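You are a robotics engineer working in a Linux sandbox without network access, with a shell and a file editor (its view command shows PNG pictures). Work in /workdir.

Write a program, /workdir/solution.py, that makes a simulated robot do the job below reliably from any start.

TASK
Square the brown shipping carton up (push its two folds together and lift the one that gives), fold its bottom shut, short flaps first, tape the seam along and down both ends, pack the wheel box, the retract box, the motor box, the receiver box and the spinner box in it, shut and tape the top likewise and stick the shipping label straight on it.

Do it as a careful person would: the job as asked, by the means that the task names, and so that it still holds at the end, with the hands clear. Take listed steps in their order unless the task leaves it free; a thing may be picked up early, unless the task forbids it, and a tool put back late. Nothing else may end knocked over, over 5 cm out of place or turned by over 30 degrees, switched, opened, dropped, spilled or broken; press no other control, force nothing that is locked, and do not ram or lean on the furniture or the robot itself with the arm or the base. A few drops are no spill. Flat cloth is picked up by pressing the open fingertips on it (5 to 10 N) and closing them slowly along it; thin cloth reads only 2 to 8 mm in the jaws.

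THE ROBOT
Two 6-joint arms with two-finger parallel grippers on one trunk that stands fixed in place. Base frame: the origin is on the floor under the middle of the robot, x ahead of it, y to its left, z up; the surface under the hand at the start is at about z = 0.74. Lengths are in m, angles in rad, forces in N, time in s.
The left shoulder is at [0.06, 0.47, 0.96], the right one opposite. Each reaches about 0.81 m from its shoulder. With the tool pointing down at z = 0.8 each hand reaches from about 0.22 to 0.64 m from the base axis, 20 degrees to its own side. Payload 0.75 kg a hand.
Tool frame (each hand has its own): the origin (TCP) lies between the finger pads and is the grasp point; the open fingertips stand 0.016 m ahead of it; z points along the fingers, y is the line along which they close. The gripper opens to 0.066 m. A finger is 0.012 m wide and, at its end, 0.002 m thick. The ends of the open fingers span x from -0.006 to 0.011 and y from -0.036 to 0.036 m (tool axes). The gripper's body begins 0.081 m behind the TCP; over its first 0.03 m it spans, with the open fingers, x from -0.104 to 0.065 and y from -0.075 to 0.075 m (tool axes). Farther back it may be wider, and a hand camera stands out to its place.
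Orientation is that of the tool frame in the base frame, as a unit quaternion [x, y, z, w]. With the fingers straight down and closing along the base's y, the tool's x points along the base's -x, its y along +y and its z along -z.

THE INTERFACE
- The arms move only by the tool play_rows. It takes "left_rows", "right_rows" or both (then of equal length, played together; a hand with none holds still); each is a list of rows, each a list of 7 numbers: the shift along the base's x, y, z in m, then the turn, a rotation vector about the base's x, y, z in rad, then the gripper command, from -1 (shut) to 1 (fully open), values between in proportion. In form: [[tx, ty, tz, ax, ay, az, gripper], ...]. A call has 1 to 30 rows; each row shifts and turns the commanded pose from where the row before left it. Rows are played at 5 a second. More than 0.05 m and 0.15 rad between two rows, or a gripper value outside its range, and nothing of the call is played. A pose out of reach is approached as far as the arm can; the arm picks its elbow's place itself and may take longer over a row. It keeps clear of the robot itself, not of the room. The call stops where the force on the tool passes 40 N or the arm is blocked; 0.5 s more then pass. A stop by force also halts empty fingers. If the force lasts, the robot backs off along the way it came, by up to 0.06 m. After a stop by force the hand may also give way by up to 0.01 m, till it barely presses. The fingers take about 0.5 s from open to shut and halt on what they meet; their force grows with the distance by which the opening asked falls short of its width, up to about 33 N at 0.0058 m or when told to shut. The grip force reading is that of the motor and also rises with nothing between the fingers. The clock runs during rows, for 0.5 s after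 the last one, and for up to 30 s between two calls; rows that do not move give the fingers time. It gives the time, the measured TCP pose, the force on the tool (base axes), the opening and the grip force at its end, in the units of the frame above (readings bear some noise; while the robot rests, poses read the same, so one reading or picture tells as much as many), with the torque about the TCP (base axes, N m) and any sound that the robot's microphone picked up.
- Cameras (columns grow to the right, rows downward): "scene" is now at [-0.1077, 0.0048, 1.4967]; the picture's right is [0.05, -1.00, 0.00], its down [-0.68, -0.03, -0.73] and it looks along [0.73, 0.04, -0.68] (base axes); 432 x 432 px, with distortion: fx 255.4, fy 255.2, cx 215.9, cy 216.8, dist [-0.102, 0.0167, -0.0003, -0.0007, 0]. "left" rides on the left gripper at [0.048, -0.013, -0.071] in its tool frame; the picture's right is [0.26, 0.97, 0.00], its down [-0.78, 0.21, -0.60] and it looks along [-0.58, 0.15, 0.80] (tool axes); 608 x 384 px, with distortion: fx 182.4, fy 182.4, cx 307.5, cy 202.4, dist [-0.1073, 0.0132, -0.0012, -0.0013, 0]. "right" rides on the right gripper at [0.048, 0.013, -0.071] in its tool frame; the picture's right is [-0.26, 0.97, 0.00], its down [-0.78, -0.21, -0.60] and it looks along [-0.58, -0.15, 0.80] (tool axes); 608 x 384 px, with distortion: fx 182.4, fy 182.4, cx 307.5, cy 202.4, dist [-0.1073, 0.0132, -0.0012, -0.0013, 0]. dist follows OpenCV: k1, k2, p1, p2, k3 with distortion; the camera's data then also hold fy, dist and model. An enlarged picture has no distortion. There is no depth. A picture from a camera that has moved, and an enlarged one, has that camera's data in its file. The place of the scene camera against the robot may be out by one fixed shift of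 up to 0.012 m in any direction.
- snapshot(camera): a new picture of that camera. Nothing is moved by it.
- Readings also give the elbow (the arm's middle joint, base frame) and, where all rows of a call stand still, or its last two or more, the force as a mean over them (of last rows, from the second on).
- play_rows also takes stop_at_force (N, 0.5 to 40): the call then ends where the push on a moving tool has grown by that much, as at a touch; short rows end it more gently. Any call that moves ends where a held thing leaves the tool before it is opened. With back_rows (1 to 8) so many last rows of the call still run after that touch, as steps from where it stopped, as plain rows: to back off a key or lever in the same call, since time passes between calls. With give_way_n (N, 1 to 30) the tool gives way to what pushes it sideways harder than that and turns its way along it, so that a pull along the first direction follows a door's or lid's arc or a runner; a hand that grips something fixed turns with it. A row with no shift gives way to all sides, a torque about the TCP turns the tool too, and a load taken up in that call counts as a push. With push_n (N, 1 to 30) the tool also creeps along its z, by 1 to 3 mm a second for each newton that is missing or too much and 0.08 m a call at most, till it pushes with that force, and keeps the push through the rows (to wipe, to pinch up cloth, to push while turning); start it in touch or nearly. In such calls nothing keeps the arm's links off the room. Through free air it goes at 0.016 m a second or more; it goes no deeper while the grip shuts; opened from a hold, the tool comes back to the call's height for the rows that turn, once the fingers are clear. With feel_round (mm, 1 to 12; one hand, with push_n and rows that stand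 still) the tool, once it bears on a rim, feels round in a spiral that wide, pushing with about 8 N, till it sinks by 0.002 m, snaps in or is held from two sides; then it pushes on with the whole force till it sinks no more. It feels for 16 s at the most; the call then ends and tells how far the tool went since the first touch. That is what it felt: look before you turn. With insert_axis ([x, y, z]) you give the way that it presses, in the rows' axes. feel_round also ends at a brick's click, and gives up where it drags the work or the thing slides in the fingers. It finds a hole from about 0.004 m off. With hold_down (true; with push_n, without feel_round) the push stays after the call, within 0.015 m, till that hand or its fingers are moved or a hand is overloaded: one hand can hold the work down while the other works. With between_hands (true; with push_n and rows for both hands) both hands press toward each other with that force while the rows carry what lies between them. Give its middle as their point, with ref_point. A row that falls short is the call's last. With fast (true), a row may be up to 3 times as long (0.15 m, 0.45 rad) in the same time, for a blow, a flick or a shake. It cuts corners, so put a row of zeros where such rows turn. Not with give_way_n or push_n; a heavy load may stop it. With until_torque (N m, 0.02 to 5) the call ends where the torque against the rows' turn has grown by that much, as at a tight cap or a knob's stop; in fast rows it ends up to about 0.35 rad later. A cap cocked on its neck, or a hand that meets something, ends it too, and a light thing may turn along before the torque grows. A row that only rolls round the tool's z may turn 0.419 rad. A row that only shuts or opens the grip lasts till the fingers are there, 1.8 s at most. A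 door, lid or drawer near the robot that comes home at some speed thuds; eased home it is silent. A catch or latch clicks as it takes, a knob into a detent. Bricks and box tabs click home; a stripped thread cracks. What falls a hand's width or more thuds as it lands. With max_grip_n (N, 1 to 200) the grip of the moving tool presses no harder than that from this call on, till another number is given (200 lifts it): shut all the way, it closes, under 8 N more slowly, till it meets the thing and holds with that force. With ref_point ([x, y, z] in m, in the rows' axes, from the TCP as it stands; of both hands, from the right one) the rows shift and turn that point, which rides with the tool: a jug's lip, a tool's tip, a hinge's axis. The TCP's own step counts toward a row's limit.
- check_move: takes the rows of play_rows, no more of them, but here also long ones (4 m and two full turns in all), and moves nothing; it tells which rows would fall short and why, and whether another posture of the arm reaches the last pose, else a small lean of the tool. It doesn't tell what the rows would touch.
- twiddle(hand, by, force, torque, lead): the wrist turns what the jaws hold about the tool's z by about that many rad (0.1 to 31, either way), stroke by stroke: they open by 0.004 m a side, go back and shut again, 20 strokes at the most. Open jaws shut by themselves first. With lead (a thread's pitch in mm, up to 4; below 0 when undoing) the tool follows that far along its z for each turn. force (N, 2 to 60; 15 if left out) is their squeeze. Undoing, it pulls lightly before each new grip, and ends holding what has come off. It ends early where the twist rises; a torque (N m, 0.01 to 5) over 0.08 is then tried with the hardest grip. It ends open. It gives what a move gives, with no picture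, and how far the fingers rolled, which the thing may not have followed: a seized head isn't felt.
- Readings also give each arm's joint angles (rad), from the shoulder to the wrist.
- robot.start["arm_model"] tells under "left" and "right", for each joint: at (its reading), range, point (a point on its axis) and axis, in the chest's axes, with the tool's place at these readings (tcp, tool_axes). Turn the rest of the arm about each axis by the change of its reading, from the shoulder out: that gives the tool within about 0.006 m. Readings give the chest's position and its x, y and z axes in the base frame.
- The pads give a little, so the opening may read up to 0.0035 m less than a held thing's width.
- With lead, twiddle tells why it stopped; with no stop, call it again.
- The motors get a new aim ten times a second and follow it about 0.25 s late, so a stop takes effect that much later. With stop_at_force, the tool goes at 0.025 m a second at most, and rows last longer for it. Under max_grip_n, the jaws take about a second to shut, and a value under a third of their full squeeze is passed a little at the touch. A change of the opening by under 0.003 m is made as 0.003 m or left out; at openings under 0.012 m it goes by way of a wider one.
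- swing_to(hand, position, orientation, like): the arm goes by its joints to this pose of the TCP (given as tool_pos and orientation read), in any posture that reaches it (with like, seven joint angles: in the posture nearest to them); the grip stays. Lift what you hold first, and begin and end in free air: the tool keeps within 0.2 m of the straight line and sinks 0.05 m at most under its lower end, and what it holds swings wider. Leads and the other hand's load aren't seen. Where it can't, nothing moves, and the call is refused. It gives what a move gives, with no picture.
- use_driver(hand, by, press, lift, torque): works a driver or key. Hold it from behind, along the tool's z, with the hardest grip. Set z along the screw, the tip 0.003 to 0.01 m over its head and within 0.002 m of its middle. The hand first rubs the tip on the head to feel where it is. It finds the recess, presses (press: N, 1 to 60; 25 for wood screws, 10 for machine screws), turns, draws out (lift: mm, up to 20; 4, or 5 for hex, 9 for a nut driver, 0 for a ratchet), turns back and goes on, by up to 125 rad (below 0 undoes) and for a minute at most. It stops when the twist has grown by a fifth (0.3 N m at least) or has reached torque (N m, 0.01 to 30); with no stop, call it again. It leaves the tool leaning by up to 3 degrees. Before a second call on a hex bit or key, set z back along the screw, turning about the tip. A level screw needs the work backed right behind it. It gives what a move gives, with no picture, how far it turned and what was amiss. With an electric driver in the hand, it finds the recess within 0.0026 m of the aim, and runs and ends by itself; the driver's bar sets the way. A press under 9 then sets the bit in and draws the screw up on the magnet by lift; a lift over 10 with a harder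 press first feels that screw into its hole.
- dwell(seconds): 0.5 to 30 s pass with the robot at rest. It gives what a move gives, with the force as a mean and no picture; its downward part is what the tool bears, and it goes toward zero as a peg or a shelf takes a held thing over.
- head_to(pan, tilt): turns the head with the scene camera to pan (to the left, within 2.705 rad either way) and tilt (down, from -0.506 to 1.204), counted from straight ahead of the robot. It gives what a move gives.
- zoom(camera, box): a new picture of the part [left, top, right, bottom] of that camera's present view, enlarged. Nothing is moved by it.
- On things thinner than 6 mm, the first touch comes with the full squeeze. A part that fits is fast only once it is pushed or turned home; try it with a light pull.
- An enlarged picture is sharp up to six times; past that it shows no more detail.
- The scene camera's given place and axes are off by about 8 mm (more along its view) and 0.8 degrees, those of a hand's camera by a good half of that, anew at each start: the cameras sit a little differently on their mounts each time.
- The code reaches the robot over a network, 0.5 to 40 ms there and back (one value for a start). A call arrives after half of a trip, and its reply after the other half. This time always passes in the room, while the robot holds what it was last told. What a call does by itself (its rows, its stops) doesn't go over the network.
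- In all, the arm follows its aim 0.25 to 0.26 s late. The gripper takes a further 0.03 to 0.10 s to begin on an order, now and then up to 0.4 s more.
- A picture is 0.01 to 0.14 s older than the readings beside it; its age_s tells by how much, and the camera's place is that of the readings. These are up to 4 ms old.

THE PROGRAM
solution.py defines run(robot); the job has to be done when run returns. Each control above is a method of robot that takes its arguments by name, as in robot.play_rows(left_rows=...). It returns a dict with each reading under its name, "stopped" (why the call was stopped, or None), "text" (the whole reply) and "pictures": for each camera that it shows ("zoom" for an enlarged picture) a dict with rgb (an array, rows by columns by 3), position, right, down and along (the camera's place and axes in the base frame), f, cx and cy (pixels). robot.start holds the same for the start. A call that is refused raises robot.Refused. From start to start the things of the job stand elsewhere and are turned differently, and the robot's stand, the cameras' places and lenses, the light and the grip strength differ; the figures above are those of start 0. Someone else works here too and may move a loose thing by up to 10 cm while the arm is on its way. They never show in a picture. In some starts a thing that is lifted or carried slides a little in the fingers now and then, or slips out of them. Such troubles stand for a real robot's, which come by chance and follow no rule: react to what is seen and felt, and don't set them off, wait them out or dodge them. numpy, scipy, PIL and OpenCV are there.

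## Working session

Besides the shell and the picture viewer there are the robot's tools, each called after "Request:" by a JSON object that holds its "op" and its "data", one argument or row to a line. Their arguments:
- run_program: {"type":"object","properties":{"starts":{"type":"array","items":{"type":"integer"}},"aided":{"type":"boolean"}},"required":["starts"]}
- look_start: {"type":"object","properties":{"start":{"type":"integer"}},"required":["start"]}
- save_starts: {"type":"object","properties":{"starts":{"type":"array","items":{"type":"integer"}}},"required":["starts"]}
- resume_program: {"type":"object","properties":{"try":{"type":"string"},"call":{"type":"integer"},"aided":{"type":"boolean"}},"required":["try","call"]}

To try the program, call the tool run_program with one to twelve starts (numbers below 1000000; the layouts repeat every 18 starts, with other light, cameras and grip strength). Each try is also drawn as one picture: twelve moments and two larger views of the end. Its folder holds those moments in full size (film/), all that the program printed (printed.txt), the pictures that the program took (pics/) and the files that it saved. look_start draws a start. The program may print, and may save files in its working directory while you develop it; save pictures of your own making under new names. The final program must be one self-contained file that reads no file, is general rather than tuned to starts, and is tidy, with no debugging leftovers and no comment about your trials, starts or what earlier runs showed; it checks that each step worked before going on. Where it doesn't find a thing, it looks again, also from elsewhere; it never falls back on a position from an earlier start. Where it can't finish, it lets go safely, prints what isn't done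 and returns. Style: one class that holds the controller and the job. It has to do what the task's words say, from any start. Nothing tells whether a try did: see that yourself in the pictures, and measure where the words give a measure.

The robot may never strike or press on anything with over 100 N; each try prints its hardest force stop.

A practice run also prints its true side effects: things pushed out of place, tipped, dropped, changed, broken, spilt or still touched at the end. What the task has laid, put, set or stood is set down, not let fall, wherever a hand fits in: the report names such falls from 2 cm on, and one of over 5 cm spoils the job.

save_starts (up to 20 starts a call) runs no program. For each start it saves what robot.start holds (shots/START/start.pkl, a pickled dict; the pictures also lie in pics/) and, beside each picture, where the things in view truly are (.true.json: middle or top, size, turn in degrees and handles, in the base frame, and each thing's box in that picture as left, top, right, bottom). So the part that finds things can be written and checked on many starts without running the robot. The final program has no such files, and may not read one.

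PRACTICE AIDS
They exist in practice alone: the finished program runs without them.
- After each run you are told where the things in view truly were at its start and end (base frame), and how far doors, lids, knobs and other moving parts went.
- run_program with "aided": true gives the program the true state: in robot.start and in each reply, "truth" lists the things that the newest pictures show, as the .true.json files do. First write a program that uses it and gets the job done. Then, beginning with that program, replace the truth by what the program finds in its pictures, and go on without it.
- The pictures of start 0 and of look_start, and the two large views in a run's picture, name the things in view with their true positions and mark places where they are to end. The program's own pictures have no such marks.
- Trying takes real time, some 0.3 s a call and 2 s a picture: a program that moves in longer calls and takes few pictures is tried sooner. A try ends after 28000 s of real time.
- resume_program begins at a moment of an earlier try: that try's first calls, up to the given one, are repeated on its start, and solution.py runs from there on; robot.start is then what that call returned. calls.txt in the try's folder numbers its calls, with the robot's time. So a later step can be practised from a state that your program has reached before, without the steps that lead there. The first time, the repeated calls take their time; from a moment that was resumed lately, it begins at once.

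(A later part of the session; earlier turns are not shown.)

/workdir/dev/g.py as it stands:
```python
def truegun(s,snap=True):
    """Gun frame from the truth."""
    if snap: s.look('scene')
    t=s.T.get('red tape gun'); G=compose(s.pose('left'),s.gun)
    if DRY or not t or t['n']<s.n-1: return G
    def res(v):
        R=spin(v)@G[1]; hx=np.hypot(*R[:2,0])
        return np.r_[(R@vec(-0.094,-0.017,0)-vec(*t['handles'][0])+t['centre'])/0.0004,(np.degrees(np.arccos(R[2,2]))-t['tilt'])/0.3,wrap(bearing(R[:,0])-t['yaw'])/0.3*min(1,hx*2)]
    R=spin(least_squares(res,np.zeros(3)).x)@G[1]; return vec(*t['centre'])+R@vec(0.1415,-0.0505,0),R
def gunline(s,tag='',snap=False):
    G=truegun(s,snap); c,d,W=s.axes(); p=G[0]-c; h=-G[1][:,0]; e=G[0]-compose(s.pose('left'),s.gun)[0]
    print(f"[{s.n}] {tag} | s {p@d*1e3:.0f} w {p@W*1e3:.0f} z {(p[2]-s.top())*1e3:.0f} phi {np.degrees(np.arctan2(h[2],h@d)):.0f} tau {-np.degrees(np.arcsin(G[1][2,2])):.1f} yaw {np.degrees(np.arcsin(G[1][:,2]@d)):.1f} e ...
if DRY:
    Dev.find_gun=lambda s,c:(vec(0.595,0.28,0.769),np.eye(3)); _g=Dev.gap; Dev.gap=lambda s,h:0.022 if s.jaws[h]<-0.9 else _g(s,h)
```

```bash
cd /workdir; cat src/f_tape.py; cat dev/dv.py dev/m2.py dev/mk.sh
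```

```text
    # Tape

    def find_gun(self, cameras):
        """Pose of the tape gun as it lies on the table."""
        def pose_of(x):
            return compose(flat_pose(*x, TABLE + 0.029), (-ROLL, np.eye(3)))

        for camera in cameras:
            wide = self.look(camera)
            for x, y in self.patches(wide, 'tape', TABLE + 0.04, 0.003, 0.04):
                view = self.look(camera, vec(x, y, TABLE), 0.5)
                found, quality = self.locate(gun_layers(), [view], pose_of, [vec(x, y, a) for a in range(0, 360, 45)], vec(0.02, 0.02, 20))
                if quality > 0.5:
                    return pose_of(found)
        raise RuntimeError('the tape gun is not found')

    def take_gun(self):
        self.jaws['left'] = 0.7
        lay = self.find_gun(['scene', 'left'])
        for _ in range(4):
            self.travel(left=shifted(compose(lay, GUN_GRASP), Z * 0.1))
            last, lay = lay, self.find_gun(['left', 'scene'])
            if np.linalg.norm(lay[0] - last[0]) > 0.02:
                continue
            pose = compose(lay, GUN_GRASP)
            self.glide(left=shifted(pose, Z * 0.045))
            self.settle('left')
            self.glide(0.015, left=pose)
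            self.settle('left')
            self.grip(5, left=-1)
            self.relax('left')
            if 0.014 < self.gap('left') < 0.03:
                self.gun, self.gun_place = invert(GUN_GRASP), lay
                self.glide(left=self.gun_path())
                return
            self.grip(left=0.7)
            self.rise(0.9, 'left')
        raise RuntimeError('the tape gun cannot be taken')

    def gun_path(self):
        """From the table till the gun hangs: the handle rises first, so that its weight does not twist it."""
        return [compose(self.gun_place, compose((vec(-back, 0, rise), turn(Y, angle)), GUN_GRASP))
                for angle, back, rise in ((20, 0.01, 0.012), (40, 0.05, 0.025), (60, 0.13, 0.045), (70, 0.22, 0.12))]

    def return_gun(self):
        pose = compose(self.gun_place, GUN_GRASP)
        self.relax('left')
        self.travel(left=self.gun_path()[-1])
        self.glide(left=self.gun_path()[::-1] + [shifted(pose, Z * 0.012)])
        self.gun = None
        self.glide(0.01, left=pose)
        self.settle('left', within=0.003, tries=2)
        self.grip(left=0.7)
        self.relax('left')
        self.glide(left=[shifted(pose, Z * 0.03), shifted(pose, Z * 0.15)])
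        self.park('left')

    def feel_gun(self):
        """Show the gun to the scene camera to see how it sits in the fingers."""
        def pose_of(x):
            return compose(self.gun, (pad + x[:3] - spin(x[3:]) @ pad, spin(x[3:])))

        self.travel(left=self.roller(0.08, 0.93 - self.top(), 48, 0.2))
        self.settle('left', within=0.004)
        hand, pad = self.pose('left'), invert(self.gun)[0]
        view = self.look('scene', placed(compose(hand, self.gun), ROLL), 0.45)
        x, quality = self.locate(gun_layers(), [view], lambda x: compose(hand, pose_of(x)), [np.zeros(6)],
                                 vec(0.006, 0.0005, 0.005, 0.005, 0.12, 0.005))
        if quality < 0.4 or not 0.014 < self.gap('left') < 0.03:
            raise RuntimeError('the tape gun is not in the hand')
        self.gun = pose_of(x)

    def roller(self, along, rise, slope, aside=0.0):
        """The left hand's pose for the roller along the seam and over the top, the handle at a slope to the seam."""
        c, d, W = self.axes()
        handle = d * cos(slope) + Z * sin(slope)
        return compose((c + d * along + W * aside + Z * (self.top() + rise), frame(W, x=-handle)), invert(self.gun))

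    def side_hold(self, rise):
        c, d, W = self.axes()
        way = heading(self.place[2] - 115)
        return tip_at(c - d * 0.02 - W * 0.065 + Z * (self.top() + rise), leaning(way * 35, x=-way), 0.003)

    def roll(self, *marks):
        """Lead the roller through marks of place along and up (mm), slope, and push along and up; tell where it is."""
        c, d, W = self.axes()
        for along, rise, slope, onward, upward in marks:
            self.glide(0.01, {'left': d * onward + Z * upward}, left=self.roller(along / 1000, rise / 1000, slope))
        at = placed(self.pose('left'), self.gun[0])
        return (at - c) @ d * 1000, (at[2] - self.top()) * 1000

    def stick_tape(self):
        """Press the tape's end on the near wall."""
        way_in = [self.roller(*mark) for mark in ((-0.1, 0.02, 85, 0.19), (-0.17, 0, 95, 0.12), (-0.16, -0.035, 110), (-0.15, -0.046, 122))]
        self.glide(left=way_in)
        self.settle('left')
        self.heard = ''
        self.roll((-136, -46, 122, 2, 0), (-136, -46, 122, 3.5, 0), (-136, -30, 122, 3.5, 0))
        if 'rip' not in self.heard:
            self.glide(left=way_in[::-1])
            self.feel_gun()

    def tape_seam(self):
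        """Tape the held flaps: up the near wall, along the seam and down the far wall."""
        self.take_gun()
        self.feel_gun()
        self.heard = ''
        self.insist(self.stick_tape, lambda: 'rip' in self.heard, 'the tape does not stick')
        self.roll((-136, -10, 122, 3.5, 1), (-135, 4, 120, 3.5, 1))
        for rise in (14, 20, 28):
            if self.roll((-128, rise, 116, 3, 1), (-115, rise, 112, 1, 0), (-110, 12, 110, 0, -6))[0] > -122:
                break
        else:
            raise RuntimeError('the roller does not get over the near edge')
        self.relax('right')
        self.glide(right=self.seam_hold(0.03))
        self.jaws['right'] = -1
        self.glide(right=[self.side_hold(0.03), self.side_hold(0.008)])
        self.settle('right')
        self.glide(0.01, {'right': -Z * 10}, right=self.side_hold(0))
        self.roll((-50, 12, 90, 1, -7), (30, 12, 75, 1, -7), (100, 12, 55, 1, -7), (125, 12, 48, 0, -5))
        for out in (139, 146, 154):
            if self.roll((out, 0, 42, 0, -2), (out, -16, 38, -1, 0))[1] < 0:
                break
        if self.roll((136, -24, 35, -3, 0), (136, -50, 35, -3, 0))[1] > -25:
            raise RuntimeError('the roller does not get down the far wall')
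        slopes = iter((48, 60, 75))
        self.heard = ''
        self.insist(lambda: self.roll((138, -50, next(slopes), -3.5, 0)), lambda: 'snap' in self.heard, 'the tape is not cut')
        self.roll((170, -45, 55, 0, 0))
        self.glide(left=[self.roller(0.17, 0.03, 65), self.roller(0.12, 0.03, 75, 0.17)])
        self.rise(self.top() + 0.06, 'right')
        self.park('right')
        self.return_gun()

import os, pickle, traceback, time
from PIL import Image
np.set_printoptions(precision=3, suppress=True, linewidth=200)
DRY='dry' in os.getcwd()
def variant(): return int(os.getcwd().split('start')[-1].split('_')[0].split('/')[0])//18
def I(v,k=1): return ','.join(f'{x*k:.0f}' for x in v)
def _drawn(view,drawing):
    o=(np.clip(view['rgb'],0,1)*255).astype(np.uint8).copy()
    for s in drawing: cv2.polylines(o,[cv2.convexHull((np.clip(s,-1e4,1e4)*16).astype(np.int32))],True,(0,255,0),1,cv2.LINE_AA,4)
    return o
_fit=fit; _K=[0]; LASTQ=[1]
def fit(draw,x,guess,spread,views,likes,reaches):
    if DRY: return guess.copy(),1.0
    x,q=_fit(draw,x,guess,spread,views,likes,reaches); _K[0]+=1; LASTQ[0]=q
    ims=[_drawn(v,d) for v,d in list(zip(views,draw(x)))[:3]]
    Image.fromarray(np.hstack([cv2.resize(m,(m.shape[1]*384//m.shape[0],384)) for m in ims])).save(f'fit{_K[0]:03d}.jpg',quality=90)
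    return x,q
if DRY: overlay=lambda draw,guess,spread,likes:(guess.copy(),1)
class Dev(Packer):
    def __init__(s,robot,state=None,n=0):
        s.n=n; s.log=[]; s.v={}; s.last=robot.start; s.T={}; s.verbose=False; s.tracing=''
        Packer.__init__(s,robot)
        if state:
            if '_start' not in state: state=state.replace('/','_start%s/'%('5' if DRY else os.getcwd().split('start')[-1].split('_')[0]))
            d=pickle.load(open('/workdir/runs/'+state+'.state','rb')); now=s.now; s.__dict__.update(d); s.now=s.now if DRY else now
    def call(s,name,**k):
        r=Packer.call(s,name,**k); s.heard+='rip snap' if DRY else ''; s.n+=1; s.last=r
        if r.get('truth'): s.T.update({t['name'].replace('brown shipping carton ',''):dict(t,n=s.n) for t in r['truth']})
        if name=='play_rows': s.log.append((s.n,dict(s.aim),dict(s.goal),{k:v for k,v in r.items() if k not in('pictures','text','truth')}))
        ex=[l for l in r['text'].split('\n') if not l.startswith(('stops so far','clock','left_','right_','chest','head pan','left joints allow','right joints allow','picture','zoom','camera')) and 'times; it has' not in l and l.strip() not in ('','taken')]
        if ex and name not in('zoom','snapshot'): print(f'  <{s.n} {name}>',' / '.join(ex).replace('out of reach, approached as far as the arm can','OOR')[:200])
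        if s.tracing and name=='play_rows': s.show('',[h for h in HANDS if h+'_rows' in k]); s.flaps(only=s.tracing) if s.tracing!='-' else 0
        return r
    def save(s,name):
        d={k:v for k,v in s.__dict__.items() if k not in('robot','log','last','tracing','verbose')}; d['now']={k:v for k,v in s.now.items() if k!='pictures'}
        pickle.dump(d,open(name+'.state','wb')); print('SAVED',name,s.n,'t',round(s.now['clock']))
    def show(s,tag='',hands=HANDS):
        o=f'[{s.n}] {tag}'
        for h in hands:
            m=s.miss(h); o+=f' | {h[0]} p {I(s.pose(h)[0],1e3)} e {I(m[:3],1e3)} r {I(np.degrees(m[3:]))} T {I(s.trim[h],1e3)} g {s.gap(h)*1e3:.0f}'
        print(o)
    def peek(s,P,size,name,cam='scene'):
        v=s.look(cam,P,size)
        if not DRY: Image.fromarray((np.clip(v['rgb'],0,1)*255).astype(np.uint8)).save(name+'.png'); pickle.dump(dict(v,hsv=None,truth=s.last.get('truth')),open(name+'.pkl','wb'))
        return v
    def true_carton(s):
        ok=lambda k:k in s.T and s.T[k]['n']>=s.n-2
        for a,b in(('front wall','back wall'),('left wall','right wall')):
            if ok(a) and ok(b): return f" true {I((vec(*s.T[a]['centre'])+s.T[b]['centre'])/2,1e3)} yaw {s.T.get('inside',{}).get('yaw',0)+180:.0f}"
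        return f" in {I(s.T['inside']['top'],1e3)} yaw {s.T['inside']['yaw']+180:.0f}" if ok('inside') else ''
    def flaps(s,tag='',snap=False,only='flap'):
        if snap: s.look('scene')
        o='   '+str(tag)+':'
        for k,t in sorted(s.T.items()):
            if 'now' in t and (only in k or k=='left wall') and abs(t['now'])>2: o+=' '+''.join(w[0] if w!='back' else 'k' for w in k.split())+f"={t['now']:.0f}"
        print(o+s.true_carton())
    def survey(s,cameras=CAMERAS,**k):
        try: return Packer.survey(s,cameras,**k)
        finally: s.flaps(f'[{s.n}] f{_K[0]} see{len(cameras)} q{LASTQ[0]:.2f} {I(s.place*vec(1e3,1e3,1,1))} u {I(s.upper)}')
    def balance(s,v): return v if DRY else Packer.balance(s,v)
    def adjust(s,v):
        q=Packer.adjust(s,v); print('calib',round(q,2),I(s.place*vec(1e3,1e3,1,1)),'|',' | '.join(I(s.bias[h],1e3) for h in HANDS),'|',I(s.slip['scene'],1e3),s.true_carton()); return q
    def roll(s,*marks):
        for m in marks:
            r=Packer.roll(s,m)
            if s.verbose: gunline(s,I(m),True)
        return r
    def thing(s,name,tag=''):
        t=s.T.get(name); print('   ',tag,name,{k:v for k,v in t.items() if k in('centre','top','yaw','tilt')} if t else None); return t
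def run(robot):
    S=[]
    try: main(robot,S)
    except Exception: print(('DRY ' if DRY else '')+traceback.format_exc()[-(900 if DRY else 500):])
    if S and not DRY: pickle.dump(S[0].log,open('log2.pkl','wb'))
    print(' '*3000)
def main(robot,S):
    s=Dev(robot,'042_start5/held'); S.append(s); s.verbose=True
    s.tape_seam(); s.look('scene'); s.thing('red tape gun'); s.save('taped')
    c,d,W=s.axes(); s.jaws['left']=1
    s.travel(left=(c+d*0.2+W*0.03+Z*1.02,leaning(W*25-d*10,x=d))); s.glide(left=(c+d*0.2+W*0.03+Z*0.93,leaning(W*25-d*10,x=d))); s.peek(c+d*0.124+Z*0.9,0.15,'a0','left'); s.rise(1.02,'left'); s.park('left')
    s.peek(s.middle(),0.4,'a1')
    s.tracing='-'; s.turn_over(); s.save('turned'); s.peek(s.middle(),0.4,'a2')
#!/bin/bash
# usage: mk.sh main.py [state]   builds the dev solution and dry-runs it
cd /workdir; cat src/[a-y]_*.py dev/dv.py dev/g.py "$1" > solution.py; python3 dev/dry.py $2
```

```bash
cd /workdir; cat src/b_vision.py src/d_sight.py; cat dev/g.py dev/mont.py dev/lg.py dev/off.py; ls runs/049_start5 runs/049_start5/film
```

```text
# Carton: half its inner length, width and height, the flaps' length and the board's thickness.
LONG, WIDE, TALL, FLAP, BOARD = 0.12, 0.085, 0.0467, 0.085, 0.004
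BOXES = {'wheel': vec(0.085, 0.054, 0.03), 'retract': vec(0.08, 0.048, 0.032), 'motor': vec(0.075, 0.054, 0.04),
         'receiver': vec(0.066, 0.044, 0.024), 'spinner': vec(0.056, 0.054, 0.042)}
LABEL = vec(0.114, 0.076, 0.0004)
ROLL = vec(-0.1085, 0.058, 0)
GUN_CENTRE, GUN_WEIGHT = vec(-0.12, 0.045, 0), 3.5
GUN_GRASP = tip_at(vec(-0.19, 0.0335, -0.016), leaning(-X * 42, x=X))
CARD_RGB = vec(0.6, 0.47, 0.32)

# Colours: hue and its spread in degrees, least and most saturation, least brightness.
COLOURS = {'warm': (31, 22, 0.2, 0.7, 0.2), 'carton': (31, 11, 0.3, 0.64, 0.08), 'tape': (34, 9, 0.62, 1.1, 0.12), 'gun': (3, 12, 0.45, 1.1, 0.12),
           'wheel': (48, 8, 0.55, 1.1, 0.2), 'retract': (0, 181, -1, 0.17, 0.45), 'motor': (219, 9, 0.5, 1.1, 0.12),
           'receiver': (140, 30, 0.25, 1.1, 0.12), 'spinner': (3, 12, 0.45, 1.1, 0.12), 'label': (0, 181, -1, 0.2, 0.55)}
FINGERS = np.array([[[x, y * side, z] for xs, ys, z in (((-0.003, 0.009), (0.033, 0.035), 0.015),
                                                        ((-0.006, 0.0155), (0.033, 0.044), -0.013))
                     for x in xs for y in ys] for side in (-1, 1)])
CUBE = np.array([[i, j, k] for i in (-0.5, 0.5) for j in (-0.5, 0.5) for k in (-0.5, 0.5)])


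def block(middle, *edges):
    return middle + CUBE @ np.array(edges)


def slab(start, end, rise, thickness):
    """A board that stands on the line from start to end."""
    return block((start + end + rise + thickness) / 2, end - start, rise, thickness)


def disc(middle, radius, height):
    return np.array([middle + heading(a) * radius + Z * height * k for a in range(0, 360, 15) for k in (-0.5, 0.5)])


def placed(pose, solids):
    return pose[0] + solids @ pose[1].T


def flat_pose(x, y, yaw, z):
    return vec(x, y, z), turn(Z, yaw)


def gun_layers():
    """The tape gun's coloured parts: origin in the roller, z along it, the handle towards -x."""
    handle = np.tile(block(vec(-0.2355, 0.0335, 0), X * 0.121, Y * 0.022, Z * 0.028), (6, 1))
    ribbon = np.tile(slab(vec(-0.06, 0.085, -0.024), vec(-0.006, -0.008, -0.024), Z * 0.048, X * 0.001), (6, 1))
    return [(np.array([handle, disc(ROLL + Z * 0.025, 0.038, 0.001)]), ['gun']),
            (np.array([handle, disc(ROLL, 0.055, 0.048), ribbon]), ['gun', 'tape'])]


def carton_solids(shear, upper, lower):
    """Walls and flaps, x along the seam and z along the tube. Flaps go right, far, left, near; 90 is shut."""
    across = heading(shear) * WIDE
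    corners = [-X * LONG - across, X * LONG - across, X * LONG + across, -X * LONG + across]
    solids = []
    for i, (a, b) in enumerate(zip(corners, corners[1:] + corners[:1])):
        along = unit(b - a)
        out = np.cross(along, Z)
        solids.append(slab(a - Z * TALL, b - Z * TALL, 2 * TALL * Z, out * BOARD))
        for up, angle in ((Z, upper[i]), (-Z, lower[i])):
            hinge = up * (TALL + BOARD * (i % 2 == 0))
            solids.append(slab(a + hinge + along * 0.003, b + hinge - along * 0.003,
                               FLAP * (up * cos(angle) - out * sin(angle)), BOARD * (out * cos(angle) + up * sin(angle))))
    return np.array(solids)


def carton_pose(stance, x, y, seam, shear):
    """Lying, its upper flaps point to the left of the way `seam`; on stilts, it stands on its lower flaps."""
    if stance == 'lying':
        return vec(x, y, TABLE + BOARD + WIDE * sin(shear)), turn(Z, seam) @ turn(X, -90)
    return vec(x, y, TABLE + TALL + BOARD + (FLAP if stance == 'on stilts' else BOARD)), turn(Z, seam)


def make_view(picture, gain):
    rgb, f = picture['rgb'], vec(picture['f'], picture.get('fy', picture['f']))
    centre = vec(picture['cx'], picture['cy'])
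    if picture.get('dist') is not None:
        rgb = cv2.undistort(rgb, np.array([[f[0], 0, centre[0]], [0, f[1], centre[1]], Z]), np.array(picture['dist']))
    axes = np.column_stack([picture['right'], picture['down'], picture['along']])
    return tinted({'rgb': cv2.GaussianBlur(rgb.astype(np.float32) / 255, (0, 0), 0.7), 'f': f, 'centre': centre,
                   'pose': (np.array(picture['position']), axes)}, gain)


def tinted(view, gain):
    rgb = (view['rgb'] * gain).astype(np.float32)
    return dict(view, rgb=rgb, hsv=cv2.split(cv2.cvtColor(rgb, cv2.COLOR_RGB2HSV)))


def eye(view, bias, slip):
    """Where the camera truly was, given the joints' errors and its own error on its mount."""
    pose = view['mount'][0] + slip[:3], spin(slip[3:]) @ view['mount'][1]
    return compose(forward(view['camera'], view['joints'] + bias), pose) if view['camera'] in HANDS else pose


def project(view, points):
    seen = (points - view['pose'][0]) @ view['pose'][1]
    return view['centre'] + view['f'] * seen[..., :2] / np.maximum(seen[..., 2:], 0.01)


def on_level(view, pixels, z):
    """Where the rays through the pixels meet the level z."""
    flat = (pixels - view['centre']) / view['f']
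    rays = np.concatenate([flat, np.ones_like(flat[..., :1])], -1) @ view['pose'][1].T
    return view['pose'][0] + rays * (z - view['pose'][0][2]) / np.minimum(rays[..., 2:], -1e-3)


def likeness(view, *colours):
    """1 where the view has one of the colours, 0 where it shows the dark robot, -1 elsewhere."""
    h, s, v = view['hsv']
    like = np.where((s < 0.3) & (v < 0.26) | (v < 0.08), 0, -1).astype(np.float32)
    for hue, spread, pale, rich, dim in (COLOURS[c] for c in colours):
        like[(np.abs(wrap(h - hue)) < spread) & (s > pale) & (s < rich) & (v > dim)] = 1
    return like


def paint(drawing, shape):
    cover = np.zeros(shape, np.uint8)
    for solid in np.clip(drawing * 16, -1e6, 1e6).astype(np.int32):
        cv2.fillConvexPoly(cover, cv2.convexHull(solid), 1, shift=4)
    return cover


def sample(image, pixels):
    return map_coordinates(image, [pixels[..., 1], pixels[..., 0]], order=1)


def trace(view, like, drawing, reach):
    """Match points of the drawn solids' common outline with edges of the coloured area near them."""
    marks = []
    for k, solid in enumerate(drawing):
        hull = cv2.convexHull(solid.astype(np.float32), returnPoints=False).ravel()
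        for i, j in zip(hull, np.roll(hull, -1)):
            count = min(200, round(np.linalg.norm(solid[j] - solid[i]) / 5))
            marks += [(k, i, j, (n + 0.5) / count) for n in range(count)]
    marks = np.reshape(marks, (-1, 4))
    (k, i, j), t = marks[:, :3].T.astype(int), marks[:, 3:]
    points, along = drawing[k, i] * (1 - t) + drawing[k, j] * t, drawing[k, j] - drawing[k, i]
    normals = along[:, ::-1] * vec(1, -1) / np.linalg.norm(along, axis=1, keepdims=True)
    cover = paint(drawing, like.shape).astype(np.float32)
    outer = (sample(cover, points + 2 * normals) + sample(cover, points + 5 * normals) < 0.2) \
        & (sample(cover, points - normals) > 0.5)
    span = np.arange(-reach - 3, reach + 3.1, 0.5)
    lines = points[:, None] + normals[:, None] * span[:, None]
    kind = sample(like, lines)
    rgb = np.stack([sample(view['rgb'][..., c], lines) for c in range(3)], -1)
    strength = np.linalg.norm(rgb[:, 7:-5] - rgb[:, 5:-7], axis=2) * (kind[:, :-12] > 0.5) * (kind[:, 12:] < -0.5)
    strength = strength * (1 - 0.5 * (span[6:-6] / reach) ** 2)
    found = outer & (strength.max(1) > 0.01)
    edges = lines[np.arange(len(lines)), 6 + strength.argmax(1)]
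    open_to_view = outer & (np.abs(kind[:, [0, -1]]).min(1) > 0.5)
    return (k[found], i[found], j[found], t[found], normals[found], edges[found]), (found | open_to_view).sum()


def overlay(draw, guess, spread, likes):
    """Roughly the parameters for which the drawn solids cover most of the coloured area and least else."""
    small = [like[::2, ::2] for like in likes]

    def score(x):
        return sum(like[paint(d / 2, like.shape) > 0].sum() for like, d in zip(small, draw(x)))

    x, best = guess, score(guess)
    for size in (1, 0.5, 0.25, 0.12, 0.06):
        for _ in range(12):
            before = best
            for step in np.r_[np.diag(spread), -np.diag(spread)] * size:
                if (new := score(x + step)) > best:
                    x, best = x + step, new
            if best == before:
                break
    return x, best


def fit(draw, x, guess, spread, views, likes, reaches):
    """The parameters that lay the outlines on the edges, and the share of the outlines that then has an edge."""
    for reach in reaches:
        traces = [trace(*seen, reach) for seen in zip(views, likes, draw(x))]

        def errors(x):
            gaps = [((d[k, i] * (1 - t) + d[k, j] * t - edges) * normals).sum(1)
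                    for d, ((k, i, j, t, normals, edges), _) in zip(draw(x), traces)]
            gaps = np.concatenate(gaps)
            return np.r_[gaps / (1 + (3 * gaps / reach) ** 2) ** 0.25, 2 * (x - guess) / spread]

        result = least_squares(errors, x, x_scale=spread, max_nfev=6)
        x = result.x
    near = np.abs(result.fun[:-len(x)]) < 1.3
    return x, near.sum() / max(20, sum(count for _, count in traces))



    # Sight

    def look(self, camera, middle=None, size=None):
        """A view from a camera; with a middle and a size, an enlarged one of that space."""
        joints = self.joints(camera) - self.bias[camera] if camera in HANDS else None
        if middle is None:
            picture = self.call('snapshot', camera=camera)['pictures'][camera]
        else:
            lens = self.corrected(dict(self.lens[camera], joints=joints))
            whole = vec(*lens['rgb'].shape[1::-1]) - 1
            part = whole * np.clip(size * lens['f'][0] / np.linalg.norm(middle - lens['pose'][0]) / whole[1], 0.17, 1)
            corner = np.clip(project(lens, middle) - part / 2, 0, whole - part)
            picture = self.call('zoom', camera=camera, box=[round(v) for v in (*corner, *corner + part)])['pictures']['zoom']
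        view = make_view(picture, self.gain[camera])
        view.update(camera=camera, joints=joints, mount=view['pose'])
        if camera in HANDS:
            view['mount'] = compose(invert(forward(camera, joints)), view['pose'])
        if middle is None:
            self.lens[camera] = view
        return self.corrected(view)

    def corrected(self, view):
        return dict(view, pose=eye(view, self.bias.get(view['camera']), self.slip[view['camera']]))

    def solids(self, place, upper):
        return placed(carton_pose(self.stance, *place), carton_solids(place[3], upper, self.lower))

    def middle(self):
        return carton_pose(self.stance, *self.place)[0]

    def match(self, views, shear=0.5, flaps=1):
        """Fit the carton to the views and tell how well it fits; the numbers say how unsure its angles are."""
        likes = [likeness(v, 'carton', 'tape') for v in views]

        def draw(x):
            solids = self.solids(x[:4], x[4:])
            return [project(v, solids) for v in views]

        guess, spread = np.r_[self.place, self.upper], np.r_[0.04, 0.04, 12, shear, np.ones(4) * flaps]
        rough = overlay(lambda x: draw(np.r_[x, self.upper]), self.place, spread[:4] * vec(1, 1, 1, shear > 1), likes)[0]
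        x, quality = fit(draw, np.r_[rough, self.upper], guess, spread, views, likes, (10, 6, 3))
        return x[:4], x[4:], quality

    def survey(self, cameras=CAMERAS, **unsure):
        """Find the carton anew and tell how far it is from where it was thought to be."""
        for size in (0.55, 0.9):
            place, upper, quality = self.match([self.look(c, self.middle(), size) for c in cameras], **unsure)
            if quality > 0.55:
                change = np.linalg.norm((place - self.place) * vec(1, 1, 0.002, 0))
                self.place, self.upper = place, upper
                return change
        raise RuntimeError('the carton is not seen in the shape that it should have')

    def locate(self, layers, views, pose_of, guesses, spread):
        """Fit a thing, given as layers of solids with their colours, from the best of some guesses."""
        seen = [(v, solids, likeness(v, *colours)) for v in views for solids, colours in layers]
        likes = [like for _, _, like in seen]

        def draw(x):
            pose = pose_of(x)
            return [project(v, placed(pose, solids)) for v, solids, _ in seen]

        rough = max((overlay(draw, guess, spread, likes) for guess in guesses), key=lambda found: found[1])[0]
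        return fit(draw, rough, rough, spread, [v for v, _, _ in seen], likes, (8, 5, 3))

    def patches(self, view, colour, z, least, most):
        """Middles of the patches of a colour over the table whose area, in m2 at the level z, is in the range."""
        mask = cv2.morphologyEx((likeness(view, colour) > 0).astype(np.uint8), cv2.MORPH_CLOSE, np.ones((5, 5)))
        found = []
        for outline in cv2.findContours(mask, cv2.RETR_EXTERNAL, cv2.CHAIN_APPROX_NONE)[0]:
            points = on_level(view, outline[:, 0].astype(float), z)[:, :2]
            x, y = points.mean(0)
            if 0.15 < x < 0.85 and abs(y) < 0.68 and least < cv2.contourArea(points.astype(np.float32)) < most:
                found.append((x, y))
        return found

    def balance(self, views):
        """Take the white balance of a camera from the carton's board."""
        solids = self.solids(self.place, self.upper)
        board = [v['rgb'][(paint(project(v, solids), v['rgb'].shape[:2]) > 0) & (likeness(v, 'warm') > 0)] for v in views]
        if sum(map(len, board)) < 500:
            raise RuntimeError('the flat carton is not found')
        gain = CARD_RGB / np.median(np.concatenate(board), axis=0)
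        self.gain[views[0]['camera']] *= gain
        return [tinted(v, gain) for v in views]

    def centre_on_fingers(self, views):
        """The shift of a hand camera on its mount, from the outline of the open fingers."""
        view = dict(views[0], rgb=np.percentile([v['rgb'] for v in views], 85, axis=0))
        dark = np.where(view['rgb'].max(2) < 0.3, 1, -1).astype(np.float32)
        return fit(lambda x: [project(dict(view, pose=shifted(view['mount'], x)), FINGERS)],
                   np.zeros(3), np.zeros(3), np.full(3, 0.005), [view], [dark], (14, 7, 3, 2))[0]

    def calibrate(self):
        """Find the joints' and the cameras' errors from many views of the flat carton's outline."""
        self.call('head_to', pan=0.0, tilt=0.85)
        self.park(*HANDS)
        self.balance([self.look('scene')])
        for _ in range(3):
            self.survey(['scene'])
            views = {h: [self.look(h)] for h in HANDS}
            for q in OUTLOOKS:
                self.travel(**{h: forward(h, q) for h in HANDS})
                for h in HANDS:
                    views[h].append(self.look(h))
            self.park(*HANDS)
            if self.survey(['scene']) < 0.004 and self.adjust(views) > 0.7:
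                return
        raise RuntimeError('the cameras do not agree about the flat carton')

    def adjust(self, views):
        views = {c: self.balance(v) for c, v in dict(views, scene=[self.look('scene', self.middle(), 0.6)]).items()}
        likes = {c: [likeness(v, 'carton') for v in views[c]] for c in CAMERAS}

        def draw(x, cameras=CAMERAS):
            solids = self.solids(np.r_[x[:3], self.place[3]], self.upper)
            errors = dict(zip(CAMERAS, x[3:].reshape(3, 2, 6)))
            return [project(dict(v, pose=eye(v, *errors[c])), solids) for c in cameras for v in views[c]]

        arm, mount = vec(0.02, 0.02, 0.02, 0.04, 0.04, 0.05), np.repeat([0.0005, 0.005], 3)
        spread = np.r_[0.03, 0.03, 3, arm, np.repeat([0.008, 0.012], 3), arm, mount, arm, mount]
        guess = np.r_[self.place[:3], np.zeros(36)]
        for h, at in zip(HANDS, (15, 27)):
            guess[at + 6:at + 9] = self.centre_on_fingers(views[h])
        x = guess.copy()
        for h, at in zip(HANDS, (15, 27)):
            x[at:at + 6] = overlay(lambda b: draw(np.r_[x[:at], b, x[at + 6:]], [h]), np.zeros(6), arm, likes[h])[0]
        x, quality = fit(draw, x, guess, spread, *(sum((a[c] for c in CAMERAS), []) for a in (views, likes)), (12, 8, 4, 3, 3))
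        self.place[:3] = x[:3]
        for c, (bias, slip) in zip(CAMERAS, x[3:].reshape(3, 2, 6)):
            self.slip[c] = slip
            if c in HANDS:
                self.goal[c] = self.goal[c] + bias - self.bias[c]
                self.bias[c] = bias
        return quality
def truegun(s,snap=True):
    """Gun frame from the truth."""
    if snap: s.look('scene')
    t=s.T.get('red tape gun'); G=compose(s.pose('left'),s.gun)
    if DRY or not t or t['n']<s.n-1: return G
    def res(v):
        R=spin(v)@G[1]; hx=np.hypot(*R[:2,0])
        return np.r_[(R@vec(-0.094,-0.017,0)-vec(*t['handles'][0])+t['centre'])/0.0004,(np.degrees(np.arccos(R[2,2]))-t['tilt'])/0.3,wrap(bearing(R[:,0])-t['yaw'])/0.3*min(1,hx*2)]
    R=spin(least_squares(res,np.zeros(3)).x)@G[1]; return vec(*t['centre'])+R@vec(0.1415,-0.0505,0),R
def gunline(s,tag='',snap=False):
    G=truegun(s,snap); c,d,W=s.axes(); p=G[0]-c; h=-G[1][:,0]; e=G[0]-compose(s.pose('left'),s.gun)[0]
    print(f"[{s.n}] {tag} | s {p@d*1e3:.0f} w {p@W*1e3:.0f} z {(p[2]-s.top())*1e3:.0f} phi {np.degrees(np.arctan2(h[2],h@d)):.0f} tau {-np.degrees(np.arcsin(G[1][2,2])):.1f} yaw {np.degrees(np.arcsin(G[1][:,2]@d)):.1f} err {I([e@d,e@W,e[2]],1e3)} g {s.gap('left')*1e3:.0f}")
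if DRY:
    Dev.find_gun=lambda s,c:(vec(0.595,0.28,0.769),np.eye(3)); _g=Dev.gap; Dev.gap=lambda s,h:0.022 if s.jaws[h]<-0.9 else _g(s,h)
import os
if os.path.exists("/workdir/view/a.png"): os.remove("/workdir/view/a.png")
import sys,glob
from PIL import Image, ImageDraw
import numpy as np
# usage: mont.py cols width files...
cols=int(sys.argv[1]); w=int(sys.argv[2]); fs=sys.argv[3:]
ims=[]
for f in fs:
    m=Image.open(f).convert('RGB'); a=np.asarray(m)/255.; m=Image.fromarray((a**0.7*255).astype('uint8'))
    m=m.resize((w,int(m.height*w/m.width)),Image.LANCZOS); ImageDraw.Draw(m).text((3,3),f.split('/')[-1][:-4],fill=(255,255,0)); ims.append(m)
rows=[ims[i:i+cols] for i in range(0,len(ims),cols)]
H=sum(max(m.height for m in r) for r in rows)
W=Image.new('RGB',(w*min(cols,len(ims)),H)); y=0
for r in rows:
    for i,m in enumerate(r): W.paste(m,(i*w,y))
    y+=max(m.height for m in r)
W.save('/workdir/view/a.png')
exec(open('/workdir/src/a_geometry.py').read())
import pickle,sys,glob
run,a,b=sys.argv[1],int(sys.argv[2]),int(sys.argv[3])
st=sorted(glob.glob(f'/workdir/runs/{sys.argv[4] if len(sys.argv)>4 else run}/*.state'))
if st: bias=pickle.load(open(st[0],'rb'))['bias']
else:
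    l=[l for l in open(f'/workdir/runs/{run}/printed.txt') if l.startswith('calib')][-1].split('|')
    bias={h:np.array(eval(l[i+1]))/1e3 for i,h in enumerate(HANDS)}
I=lambda v,k=1:','.join(f'{x*k:.0f}' for x in v)
for n,aim,goal,r in pickle.load(open(f'/workdir/runs/{run}/log2.pkl','rb')):
    if a<=n<=b:
        o=str(n)
        for h in HANDS:
            p,R=forward(h,np.delete(r[h+'_joint angles'],2)+bias[h]); g,G=forward(h,goal[h]); tip=p+R[:,2]*TIP
            o+=f" | {h[0]} {I(tip,1e3)} e {I(tip-g-G[:,2]*TIP,1e3)} r {I(np.degrees(rotvec_of(R@G.T)))} F {I(r[h+'_contact_force'])} g{r[h+'_finger_gap']*1e3:.0f}"
        print(o)
# offline helpers
import glob,sys,pickle
exec(''.join(open(f).read() for f in sorted(glob.glob('/workdir/src/[a-y]_*.py'))))
sys.path.insert(0,'/workdir/dev'); import base
from scipy.spatial import cKDTree
np.set_printoptions(precision=3,suppress=True,linewidth=200)
def new(stance='on stilts',place=(0.37,0.06,41,90),pitch=45):
    s=Packer.__new__(Packer); s.stance=stance; s.place=vec(*place); s.upper=np.full(4,90.); s.lower=np.zeros(4)
    s.gun=invert(tip_at(vec(-0.19,0.0335,-0.016),frame(X*cos(pitch)-Z*sin(pitch),x=X))); return s
def raw(hand,pose):
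    global LOW,HIGH
    l,h=LOW,HIGH; LOW,HIGH=l-9,h+9
    q=inverse(hand,pose); LOW,HIGH=l,h; return q
def info(hand,pose):
    d=np.linalg.norm(pose[0]-pose[1][:,2]*0.2-shoulder(hand)); q=raw(hand,pose)
    return d,(None if q is None else np.minimum(q-LOW,HIGH-q).min()),q
runs/049_start5:
a0.pkl
a0.png
a1.pkl
a1.png
calls.txt
film
film.png
fit001.jpg
fit002.jpg
fit003.jpg
fit004.jpg
log2.pkl
pics
printed.txt
solution.py
taped.state

runs/049_start5/film:
00_189s.png
01_199s.png
02_221s.png
03_223s.png
04_226s.png
05_240s.png
06_247s.png
07_250s.png
08_253s.png
09_256s.png
10_297s.png
11_314s.png
```

```bash
cd /workdir; python3 dev/lg.py 049_start5 243 263 042_start5; tail -22 runs/049_start5/calls.txt | cut -c1-110; python3 dev/mont.py 2 500 runs/049_start5/film/1*.png runs/049_start5/a0.png runs/049_start5/a1.png
```

```text
243 | l 523,197,1001 e -0,-1,-5 r 1,3,-0 F -8,4,-2 g66 | r 329,-380,1044 e -1,-0,0 r 0,2,0 F 3,1,-0 g0
244 | l 523,198,913 e -1,-1,-3 r 1,2,-0 F 1,-1,3 g66 | r 329,-380,1044 e -1,-0,0 r 0,2,0 F 3,1,-0 g0
246 | l 524,197,1001 e 1,-1,-5 r 1,2,-0 F 3,-1,-4 g66 | r 329,-380,1044 e -1,-0,0 r 0,2,0 F 2,1,0 g0
247 | l 331,379,1048 e 1,-1,4 r -0,2,0 F 6,-1,2 g66 | r 329,-380,1044 e -1,-0,0 r 0,2,0 F 2,1,0 g0
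249 | l 403,252,903 e -1,0,1 r 0,2,-1 F -6,2,0 g66 | r 267,-36,976 e -2,2,-6 r -1,0,1 F -1,-5,-1 g66
251 | l 483,139,859 e -4,0,-3 r 1,2,-0 F -12,6,0 g66 | r 273,-37,859 e 0,-3,-3 r -0,0,0 F 0,0,3 g66
252 | l 487,138,849 e -0,0,-13 r 0,1,-0 F 17,-8,-2 g66 | r 273,-37,858 e -0,-2,-4 r -0,0,1 F -1,-4,-1 g66
253 | l 491,138,866 e 4,-1,4 r -0,-1,0 F 9,-4,-3 g66 | r 273,-34,862 e 0,0,0 r -0,0,-0 F 1,2,-3 g66
254 | l 493,137,867 e 6,-2,6 r -0,-1,0 F 2,0,-3 g66 | r 274,-34,863 e 1,1,2 r -0,-0,-0 F 2,2,-3 g66
255 | l 493,136,869 e 6,-3,8 r -1,-1,0 F 4,-1,-4 g66 | r 274,-34,863 e 1,1,2 r -0,-0,-0 F 1,1,-2 g66
256 | l 482,124,871 e 4,-7,10 r -1,-2,-1 F 18,-8,-1 g66 | r 281,-27,858 e -2,-1,-4 r -0,1,-0 F -5,-8,1 g66
257 | l 481,126,896 e 4,-5,10 r -0,-1,-0 F 8,3,-5 g66 | r 281,-24,882 e -1,2,-5 r 0,1,0 F -6,-2,-5 g66
258 | l 462,143,914 e 4,1,11 r -1,-2,-0 F 16,1,-2 g66 | r 318,-61,902 e 2,4,-1 r 1,1,-0 F -1,1,-2 g66
259 | l 419,126,936 e -11,-18,16 r -2,-3,-3 F 10,-4,0 g66 | r 350,-86,922 e -6,9,3 r 1,0,1 F -5,-6,0 g66
260 | l 391,122,955 e -9,-13,18 r -2,-3,-2 F 8,-5,-0 g66 | r 385,-97,938 e -15,18,1 r 1,2,2 F -6,-4,-0 g66
261 | l 405,136,954 e 5,-5,56 r -38,-54,-19 F 8,0,13 g63 | r 388,-102,932 e -12,18,34 r 42,-50,22 F 3,1,-0 g66
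262 | l 395,129,930 e -5,-11,32 r -0,-4,2 F -1,1,10 g66 | r 384,-103,898 e -16,18,-0 r -1,1,2 F 2,-1,-4 g66
263 | l 409,128,928 e 9,-12,100 r -3,-4,6 F 0,0,-2 g66 | r 386,-108,863 e -14,12,35 r -1,1,1 F 1,0,-5 g66
242 282.1 s snapshot
243 284.3 s play_rows
244 285.4 s play_rows
245 285.4 s zoom
246 286.6 s play_rows
247 288.8 s play_rows
248 288.8 s zoom
249 291.8 s play_rows
250 291.8 s zoom
251 293.5 s play_rows
252 294.3 s play_rows
253 295.1 s play_rows
254 295.8 s play_rows
255 296.6 s play_rows
256 297.5 s play_rows
257 298.8 s play_rows
258 299.9 s play_rows
259 301.0 s play_rows
260 302.4 s play_rows
261 309.0 s play_rows
262 312.9 s play_rows
263 314.1 s play_rows
```

View /workdir/view/a.png

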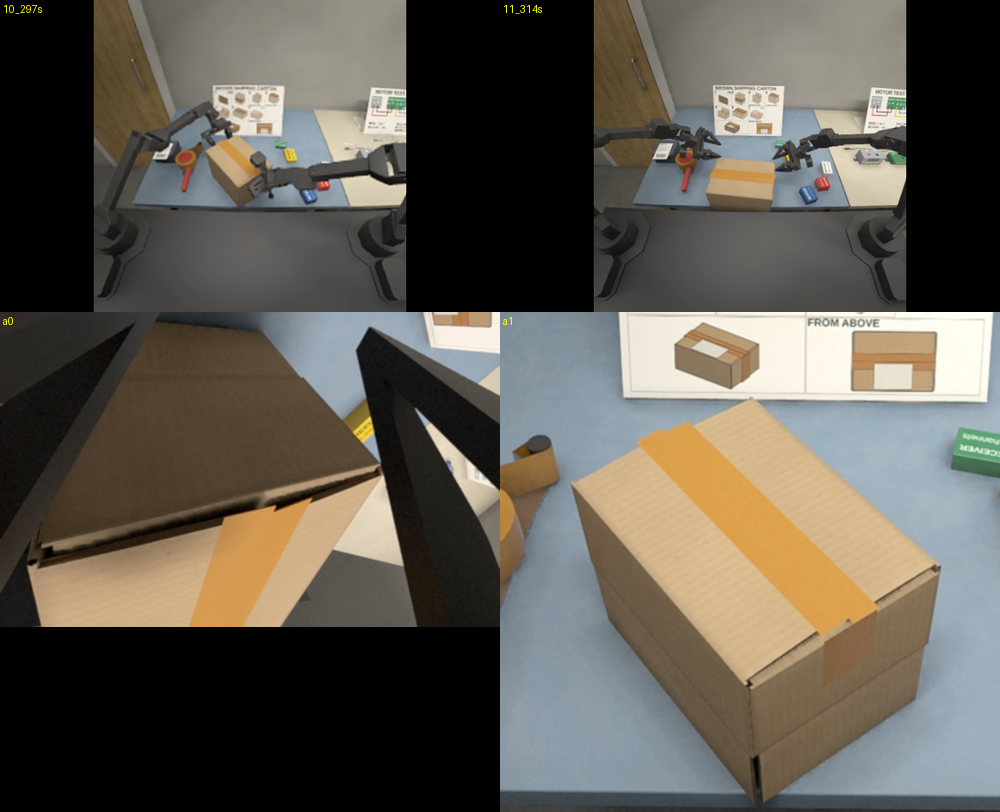

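```bash
cd /workdir; grep -v '^\s*$' runs/049_start5/printed.txt | sed -n 1,48p | cut -c1-130; echo; ls -d runs/048*; grep -v '^\s*$' runs/048_start5/printed.txt | cut -c1-130 | head -30
```

```text
[190] -136,-46,122,2,0 | s -139 w -0 z -42 phi 121 tau 1.1 yaw 1.3 err -1,-3,5 g 22
  <191 play_rows> heard: rip
[192] -136,-46,122,4,0 | s -138 w 2 z -45 phi 120 tau 1.0 yaw 0.3 err -5,-2,2 g 22
[194] -136,-30,122,4,0 | s -139 w -0 z -25 phi 119 tau 1.1 yaw 1.2 err -7,-4,-0 g 22
  <195 play_rows> heard: rip
[196] -136,-10,122,4,1 | s -133 w -1 z 3 phi 120 tau 0.8 yaw 1.5 err -6,-3,1 g 22
[198] -135,4,120,4,1 | s -114 w -4 z 17 phi 119 tau 0.1 yaw -0.0 err -6,-1,-1 g 22
[200] -128,14,116,3,1 | s -105 w -7 z 23 phi 116 tau 0.9 yaw -0.9 err -4,-2,2 g 22
[202] -115,14,112,1,0 | s -109 w -5 z 18 phi 111 tau 1.2 yaw -0.0 err -4,-2,2 g 22
[204] -110,12,110,0,-6 | s -110 w 1 z 16 phi 110 tau 0.8 yaw 0.6 err 4,-3,8 g 22
  <212 play_rows> heard: rip, rip
[213] -50,12,90,1,-7 | s -38 w 6 z 14 phi 91 tau 0.1 yaw -0.4 err 5,-2,6 g 22
  <214 play_rows> heard: rip, rip
[215] 30,12,75,1,-7 | s 39 w 7 z 14 phi 76 tau -0.1 yaw -0.8 err 6,-3,5 g 22
  <216 play_rows> heard: rip, rip, rip
[217] 100,12,55,1,-7 | s 104 w 3 z 15 phi 54 tau -0.0 yaw -1.1 err 3,-4,6 g 22
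[219] 125,12,48,0,-5 | s 134 w 4 z 6 phi 49 tau -1.0 yaw -1.2 err 6,-4,4 g 22
[221] 139,0,42,0,-2 | s 144 w 1 z 2 phi 43 tau -0.9 yaw -1.3 err 7,-2,2 g 22
[223] 139,-16,38,-1,0 | s 133 w -1 z -11 phi 37 tau -2.0 yaw -1.3 err 6,-2,2 g 22
[225] 136,-24,35,-3,0 | s 134 w 2 z -23 phi 37 tau -1.8 yaw -0.7 err 13,-3,-5 g 22
[227] 136,-50,35,-3,0 | s 134 w 2 z -53 phi 37 tau -2.0 yaw -0.6 err 14,-4,-5 g 22
  <228 play_rows> heard: snap
[229] 138,-50,48,-4,0 | s 134 w 3 z -53 phi 50 tau -1.1 yaw 0.6 err 17,-4,-4 g 22
[231] 170,-45,55,0,0 | s 180 w 2 z -47 phi 58 tau -0.9 yaw -2.1 err 18,-4,-2 g 22
     red tape gun {'centre': [0.457, 0.33, 0.769], 'yaw': 1.0, 'tilt': 0}
SAVED taped 242 t 282
[249]  | l p 410,257,916 e -0,0,1 r 0,2,-1 T 0,0,0,0,0,0 g 66 | r p 260,-41,989 e -2,2,-6 r -1,0,1 T 0,0,0,0,0,0 g 66
   [250] f4 see1 q0.92 380,52,39,89 u 91,90,90,90: kbf=87 ktf=2 fbf=87 lbf=91 lw=88 rbf=90 true 379,48,876 yaw 39
[251]  | l p 491,144,872 e -3,0,-3 r 1,2,-0 T 0,0,0,0,0,0 g 66 | r p 267,-42,872 e 0,-3,-3 r -0,0,0 T 0,0,0,0,0,0 g 66
[252]  | l p 494,144,862 e -0,-0,-13 r 0,1,-0 T 0,-20,50,0,-55,-23 g 66 | r p 266,-42,872 e -0,-2,-3 r -0,0,1 T 0,0,-0,1,1,0 g 66
[253]  | l p 498,143,879 e 4,-1,4 r -0,-1,0 T 0,-55,50,-5,-60,-24 g 66 | r p 267,-39,875 e 0,0,0 r -0,0,-0 T 3,0,-9,1,8,6 g 66
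[254]  | l p 499,142,881 e 6,-2,6 r -0,-1,0 T 0,-59,50,-5,-66,-29 g 66
[255]  | l p 500,141,883 e 6,-3,8 r -1,-1,0 T 0,-64,50,-2,-69,-33 g 66
[256]  | l p 488,130,885 e 4,-7,10 r -1,-2,-1 T 0,-64,50,-2,-69,-33 g 66 | r p 275,-33,871 e -1,-1,-4 r -0,1,-0 T 3,0,-9,1,8,6 g 6
[257]  | l p 488,131,910 e 3,-5,10 r -0,-1,-0 T 0,-64,50,-2,-69,-33 g 66 | r p 275,-30,896 e -1,2,-5 r 0,1,0 T 3,0,-9,1,8,6 g 66
[258]  | l p 466,150,928 e 4,1,12 r -1,-2,-0 T 0,-64,50,-2,-69,-33 g 66 | r p 313,-69,915 e 2,4,-1 r 1,1,-0 T 3,0,-9,1,8,6 g 66
[259]  | l p 422,134,949 e -11,-18,16 r -2,-3,-3 T 0,-64,50,-2,-69,-33 g 66 | r p 348,-95,936 e -6,9,3 r 1,0,1 T 3,0,-9,1,8,6 g 66
[260]  | l p 390,131,968 e -10,-13,18 r -2,-3,-2 T 0,-64,50,-2,-69,-33 g 66 | r p 386,-106,951 e -14,18,1 r 1,2,2 T 3,0,-9,1,8,6 g
[261]  | l p 404,151,955 e 4,-0,46 r -38,-54,-19 T 0,-64,50,-2,-69,-33 g 63 | r p 389,-118,932 e -11,14,23 r 42,-50,22 T 3,0,-9,1,
[262]  | l p 394,141,941 e -6,-11,32 r -0,-4,2 T 0,-64,50,-2,-69,-33 g 66 | r p 385,-114,909 e -15,18,-0 r -1,1,2 T 3,0,-9,1,8,6 g
  <263 play_rows> stopped in row 4 (left hand): the force on the tool passed its limit at 44 N (the readings are from after the st
[263]  | l p 407,140,938 e 7,-11,99 r -3,-4,6 T 0,-64,50,-2,-69,-33 g 66 | r p 386,-119,874 e -14,12,35 r -1,1,1 T 3,0,-9,1,8,6 g 
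^^^^^^^^^^^^^^^^^^^^^^^^^^^^^^^^^^^^^^^^^^^^^
  File "solution.py", line 449, in glide
    self.drive(self.route(paths, shift, 0.12), push)
    ~~~~~~~~~~^^^^^^^^^^^^^^^^^^^^^^^^^^^^^^^^^^^^^^
  File "solution.py", line 432, in drive
    raise RuntimeError(f'a move was cut short ({reply["stopped"]})')

runs/048_start5
[223] (0.125, 0.012, 48, 0, -5) | s 130 w -3 z 12 phi 49 tau 1.1 yaw -2.6 err 1,-10,5 g 22
[225] (0.138, 0.002, 42, 0, -2) | s 137 w -6 z 9 phi 42 tau 1.0 yaw -2.9 err 3,-9,4 g 22
[227] (0.138, -0.014, 38, -1, 0) | s 130 w -6 z 2 phi 37 tau 0.1 yaw -3.4 err 3,-9,5 g 22
[229] (0.136, -0.022, 35, -3.5, 0) | s 132 w -6 z -0 phi 34 tau -0.1 yaw -4.3 err 5,-10,2 g 22
  <230 play_rows> heard: rip
[231] (0.136, -0.035, 35, -3.5, 0) | s 134 w -9 z -30 phi 38 tau 0.1 yaw -3.7 err 13,-12,-6 g 23
[233] (0.136, -0.048, 35, -3.5, 0) | s 135 w -7 z -45 phi 39 tau -1.0 yaw -4.6 err 15,-12,-8 g 22
   : kbf=87 fbf=87 lbf=91 lw=88 rbf=90 true 379,50,876 yaw 39
SAVED wall 234 t 253
  <235 play_rows> heard: snap
[236] (0.136, -0.048, 45, -3.5, 0) | s 135 w -6 z -50 phi 49 tau 0.0 yaw -3.8 err 17,-12,-7 g 23
[238] (0.138, -0.048, 55, -3.5, 0) | s 140 w -6 z -47 phi 59 tau 1.0 yaw -4.2 err 19,-12,-4 g 23
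[240] (0.14, -0.048, 65, -3.5, 0) | s 143 w -5 z -42 phi 69 tau 2.1 yaw -3.6 err 19,-10,-1 g 23
[242] (0.144, -0.048, 75, -3.5, 0) | s 147 w -5 z -35 phi 79 tau 3.2 yaw -0.6 err 19,-8,3 g 23
[244] (0.17, -0.048, 65, 0, 0) | s 176 w -3 z -40 phi 68 tau 1.9 yaw -3.5 err 11,-10,1 g 22
   : kbf=87 fbf=87 lbf=91 lw=88 rbf=90 true 379,50,876 yaw 39
[247] (0.19, -0.0, 65, 0, 0) | s 196 w -4 z 8 phi 67 tau 2.1 yaw -2.9 err 11,-9,1 g 22
   : kbf=87 fbf=87 lbf=91 lw=88 rbf=90 true 379,50,876 yaw 39
[248]  | l p 566,210,1134 e -3,1,6 r -0,1,1 T 3,-36,20,-16,2,26 g 22 | r p 407,-25,940 e -1,-3,-2 r 0,0,0 T -11,-21,7,31,-5,-29 g 
```

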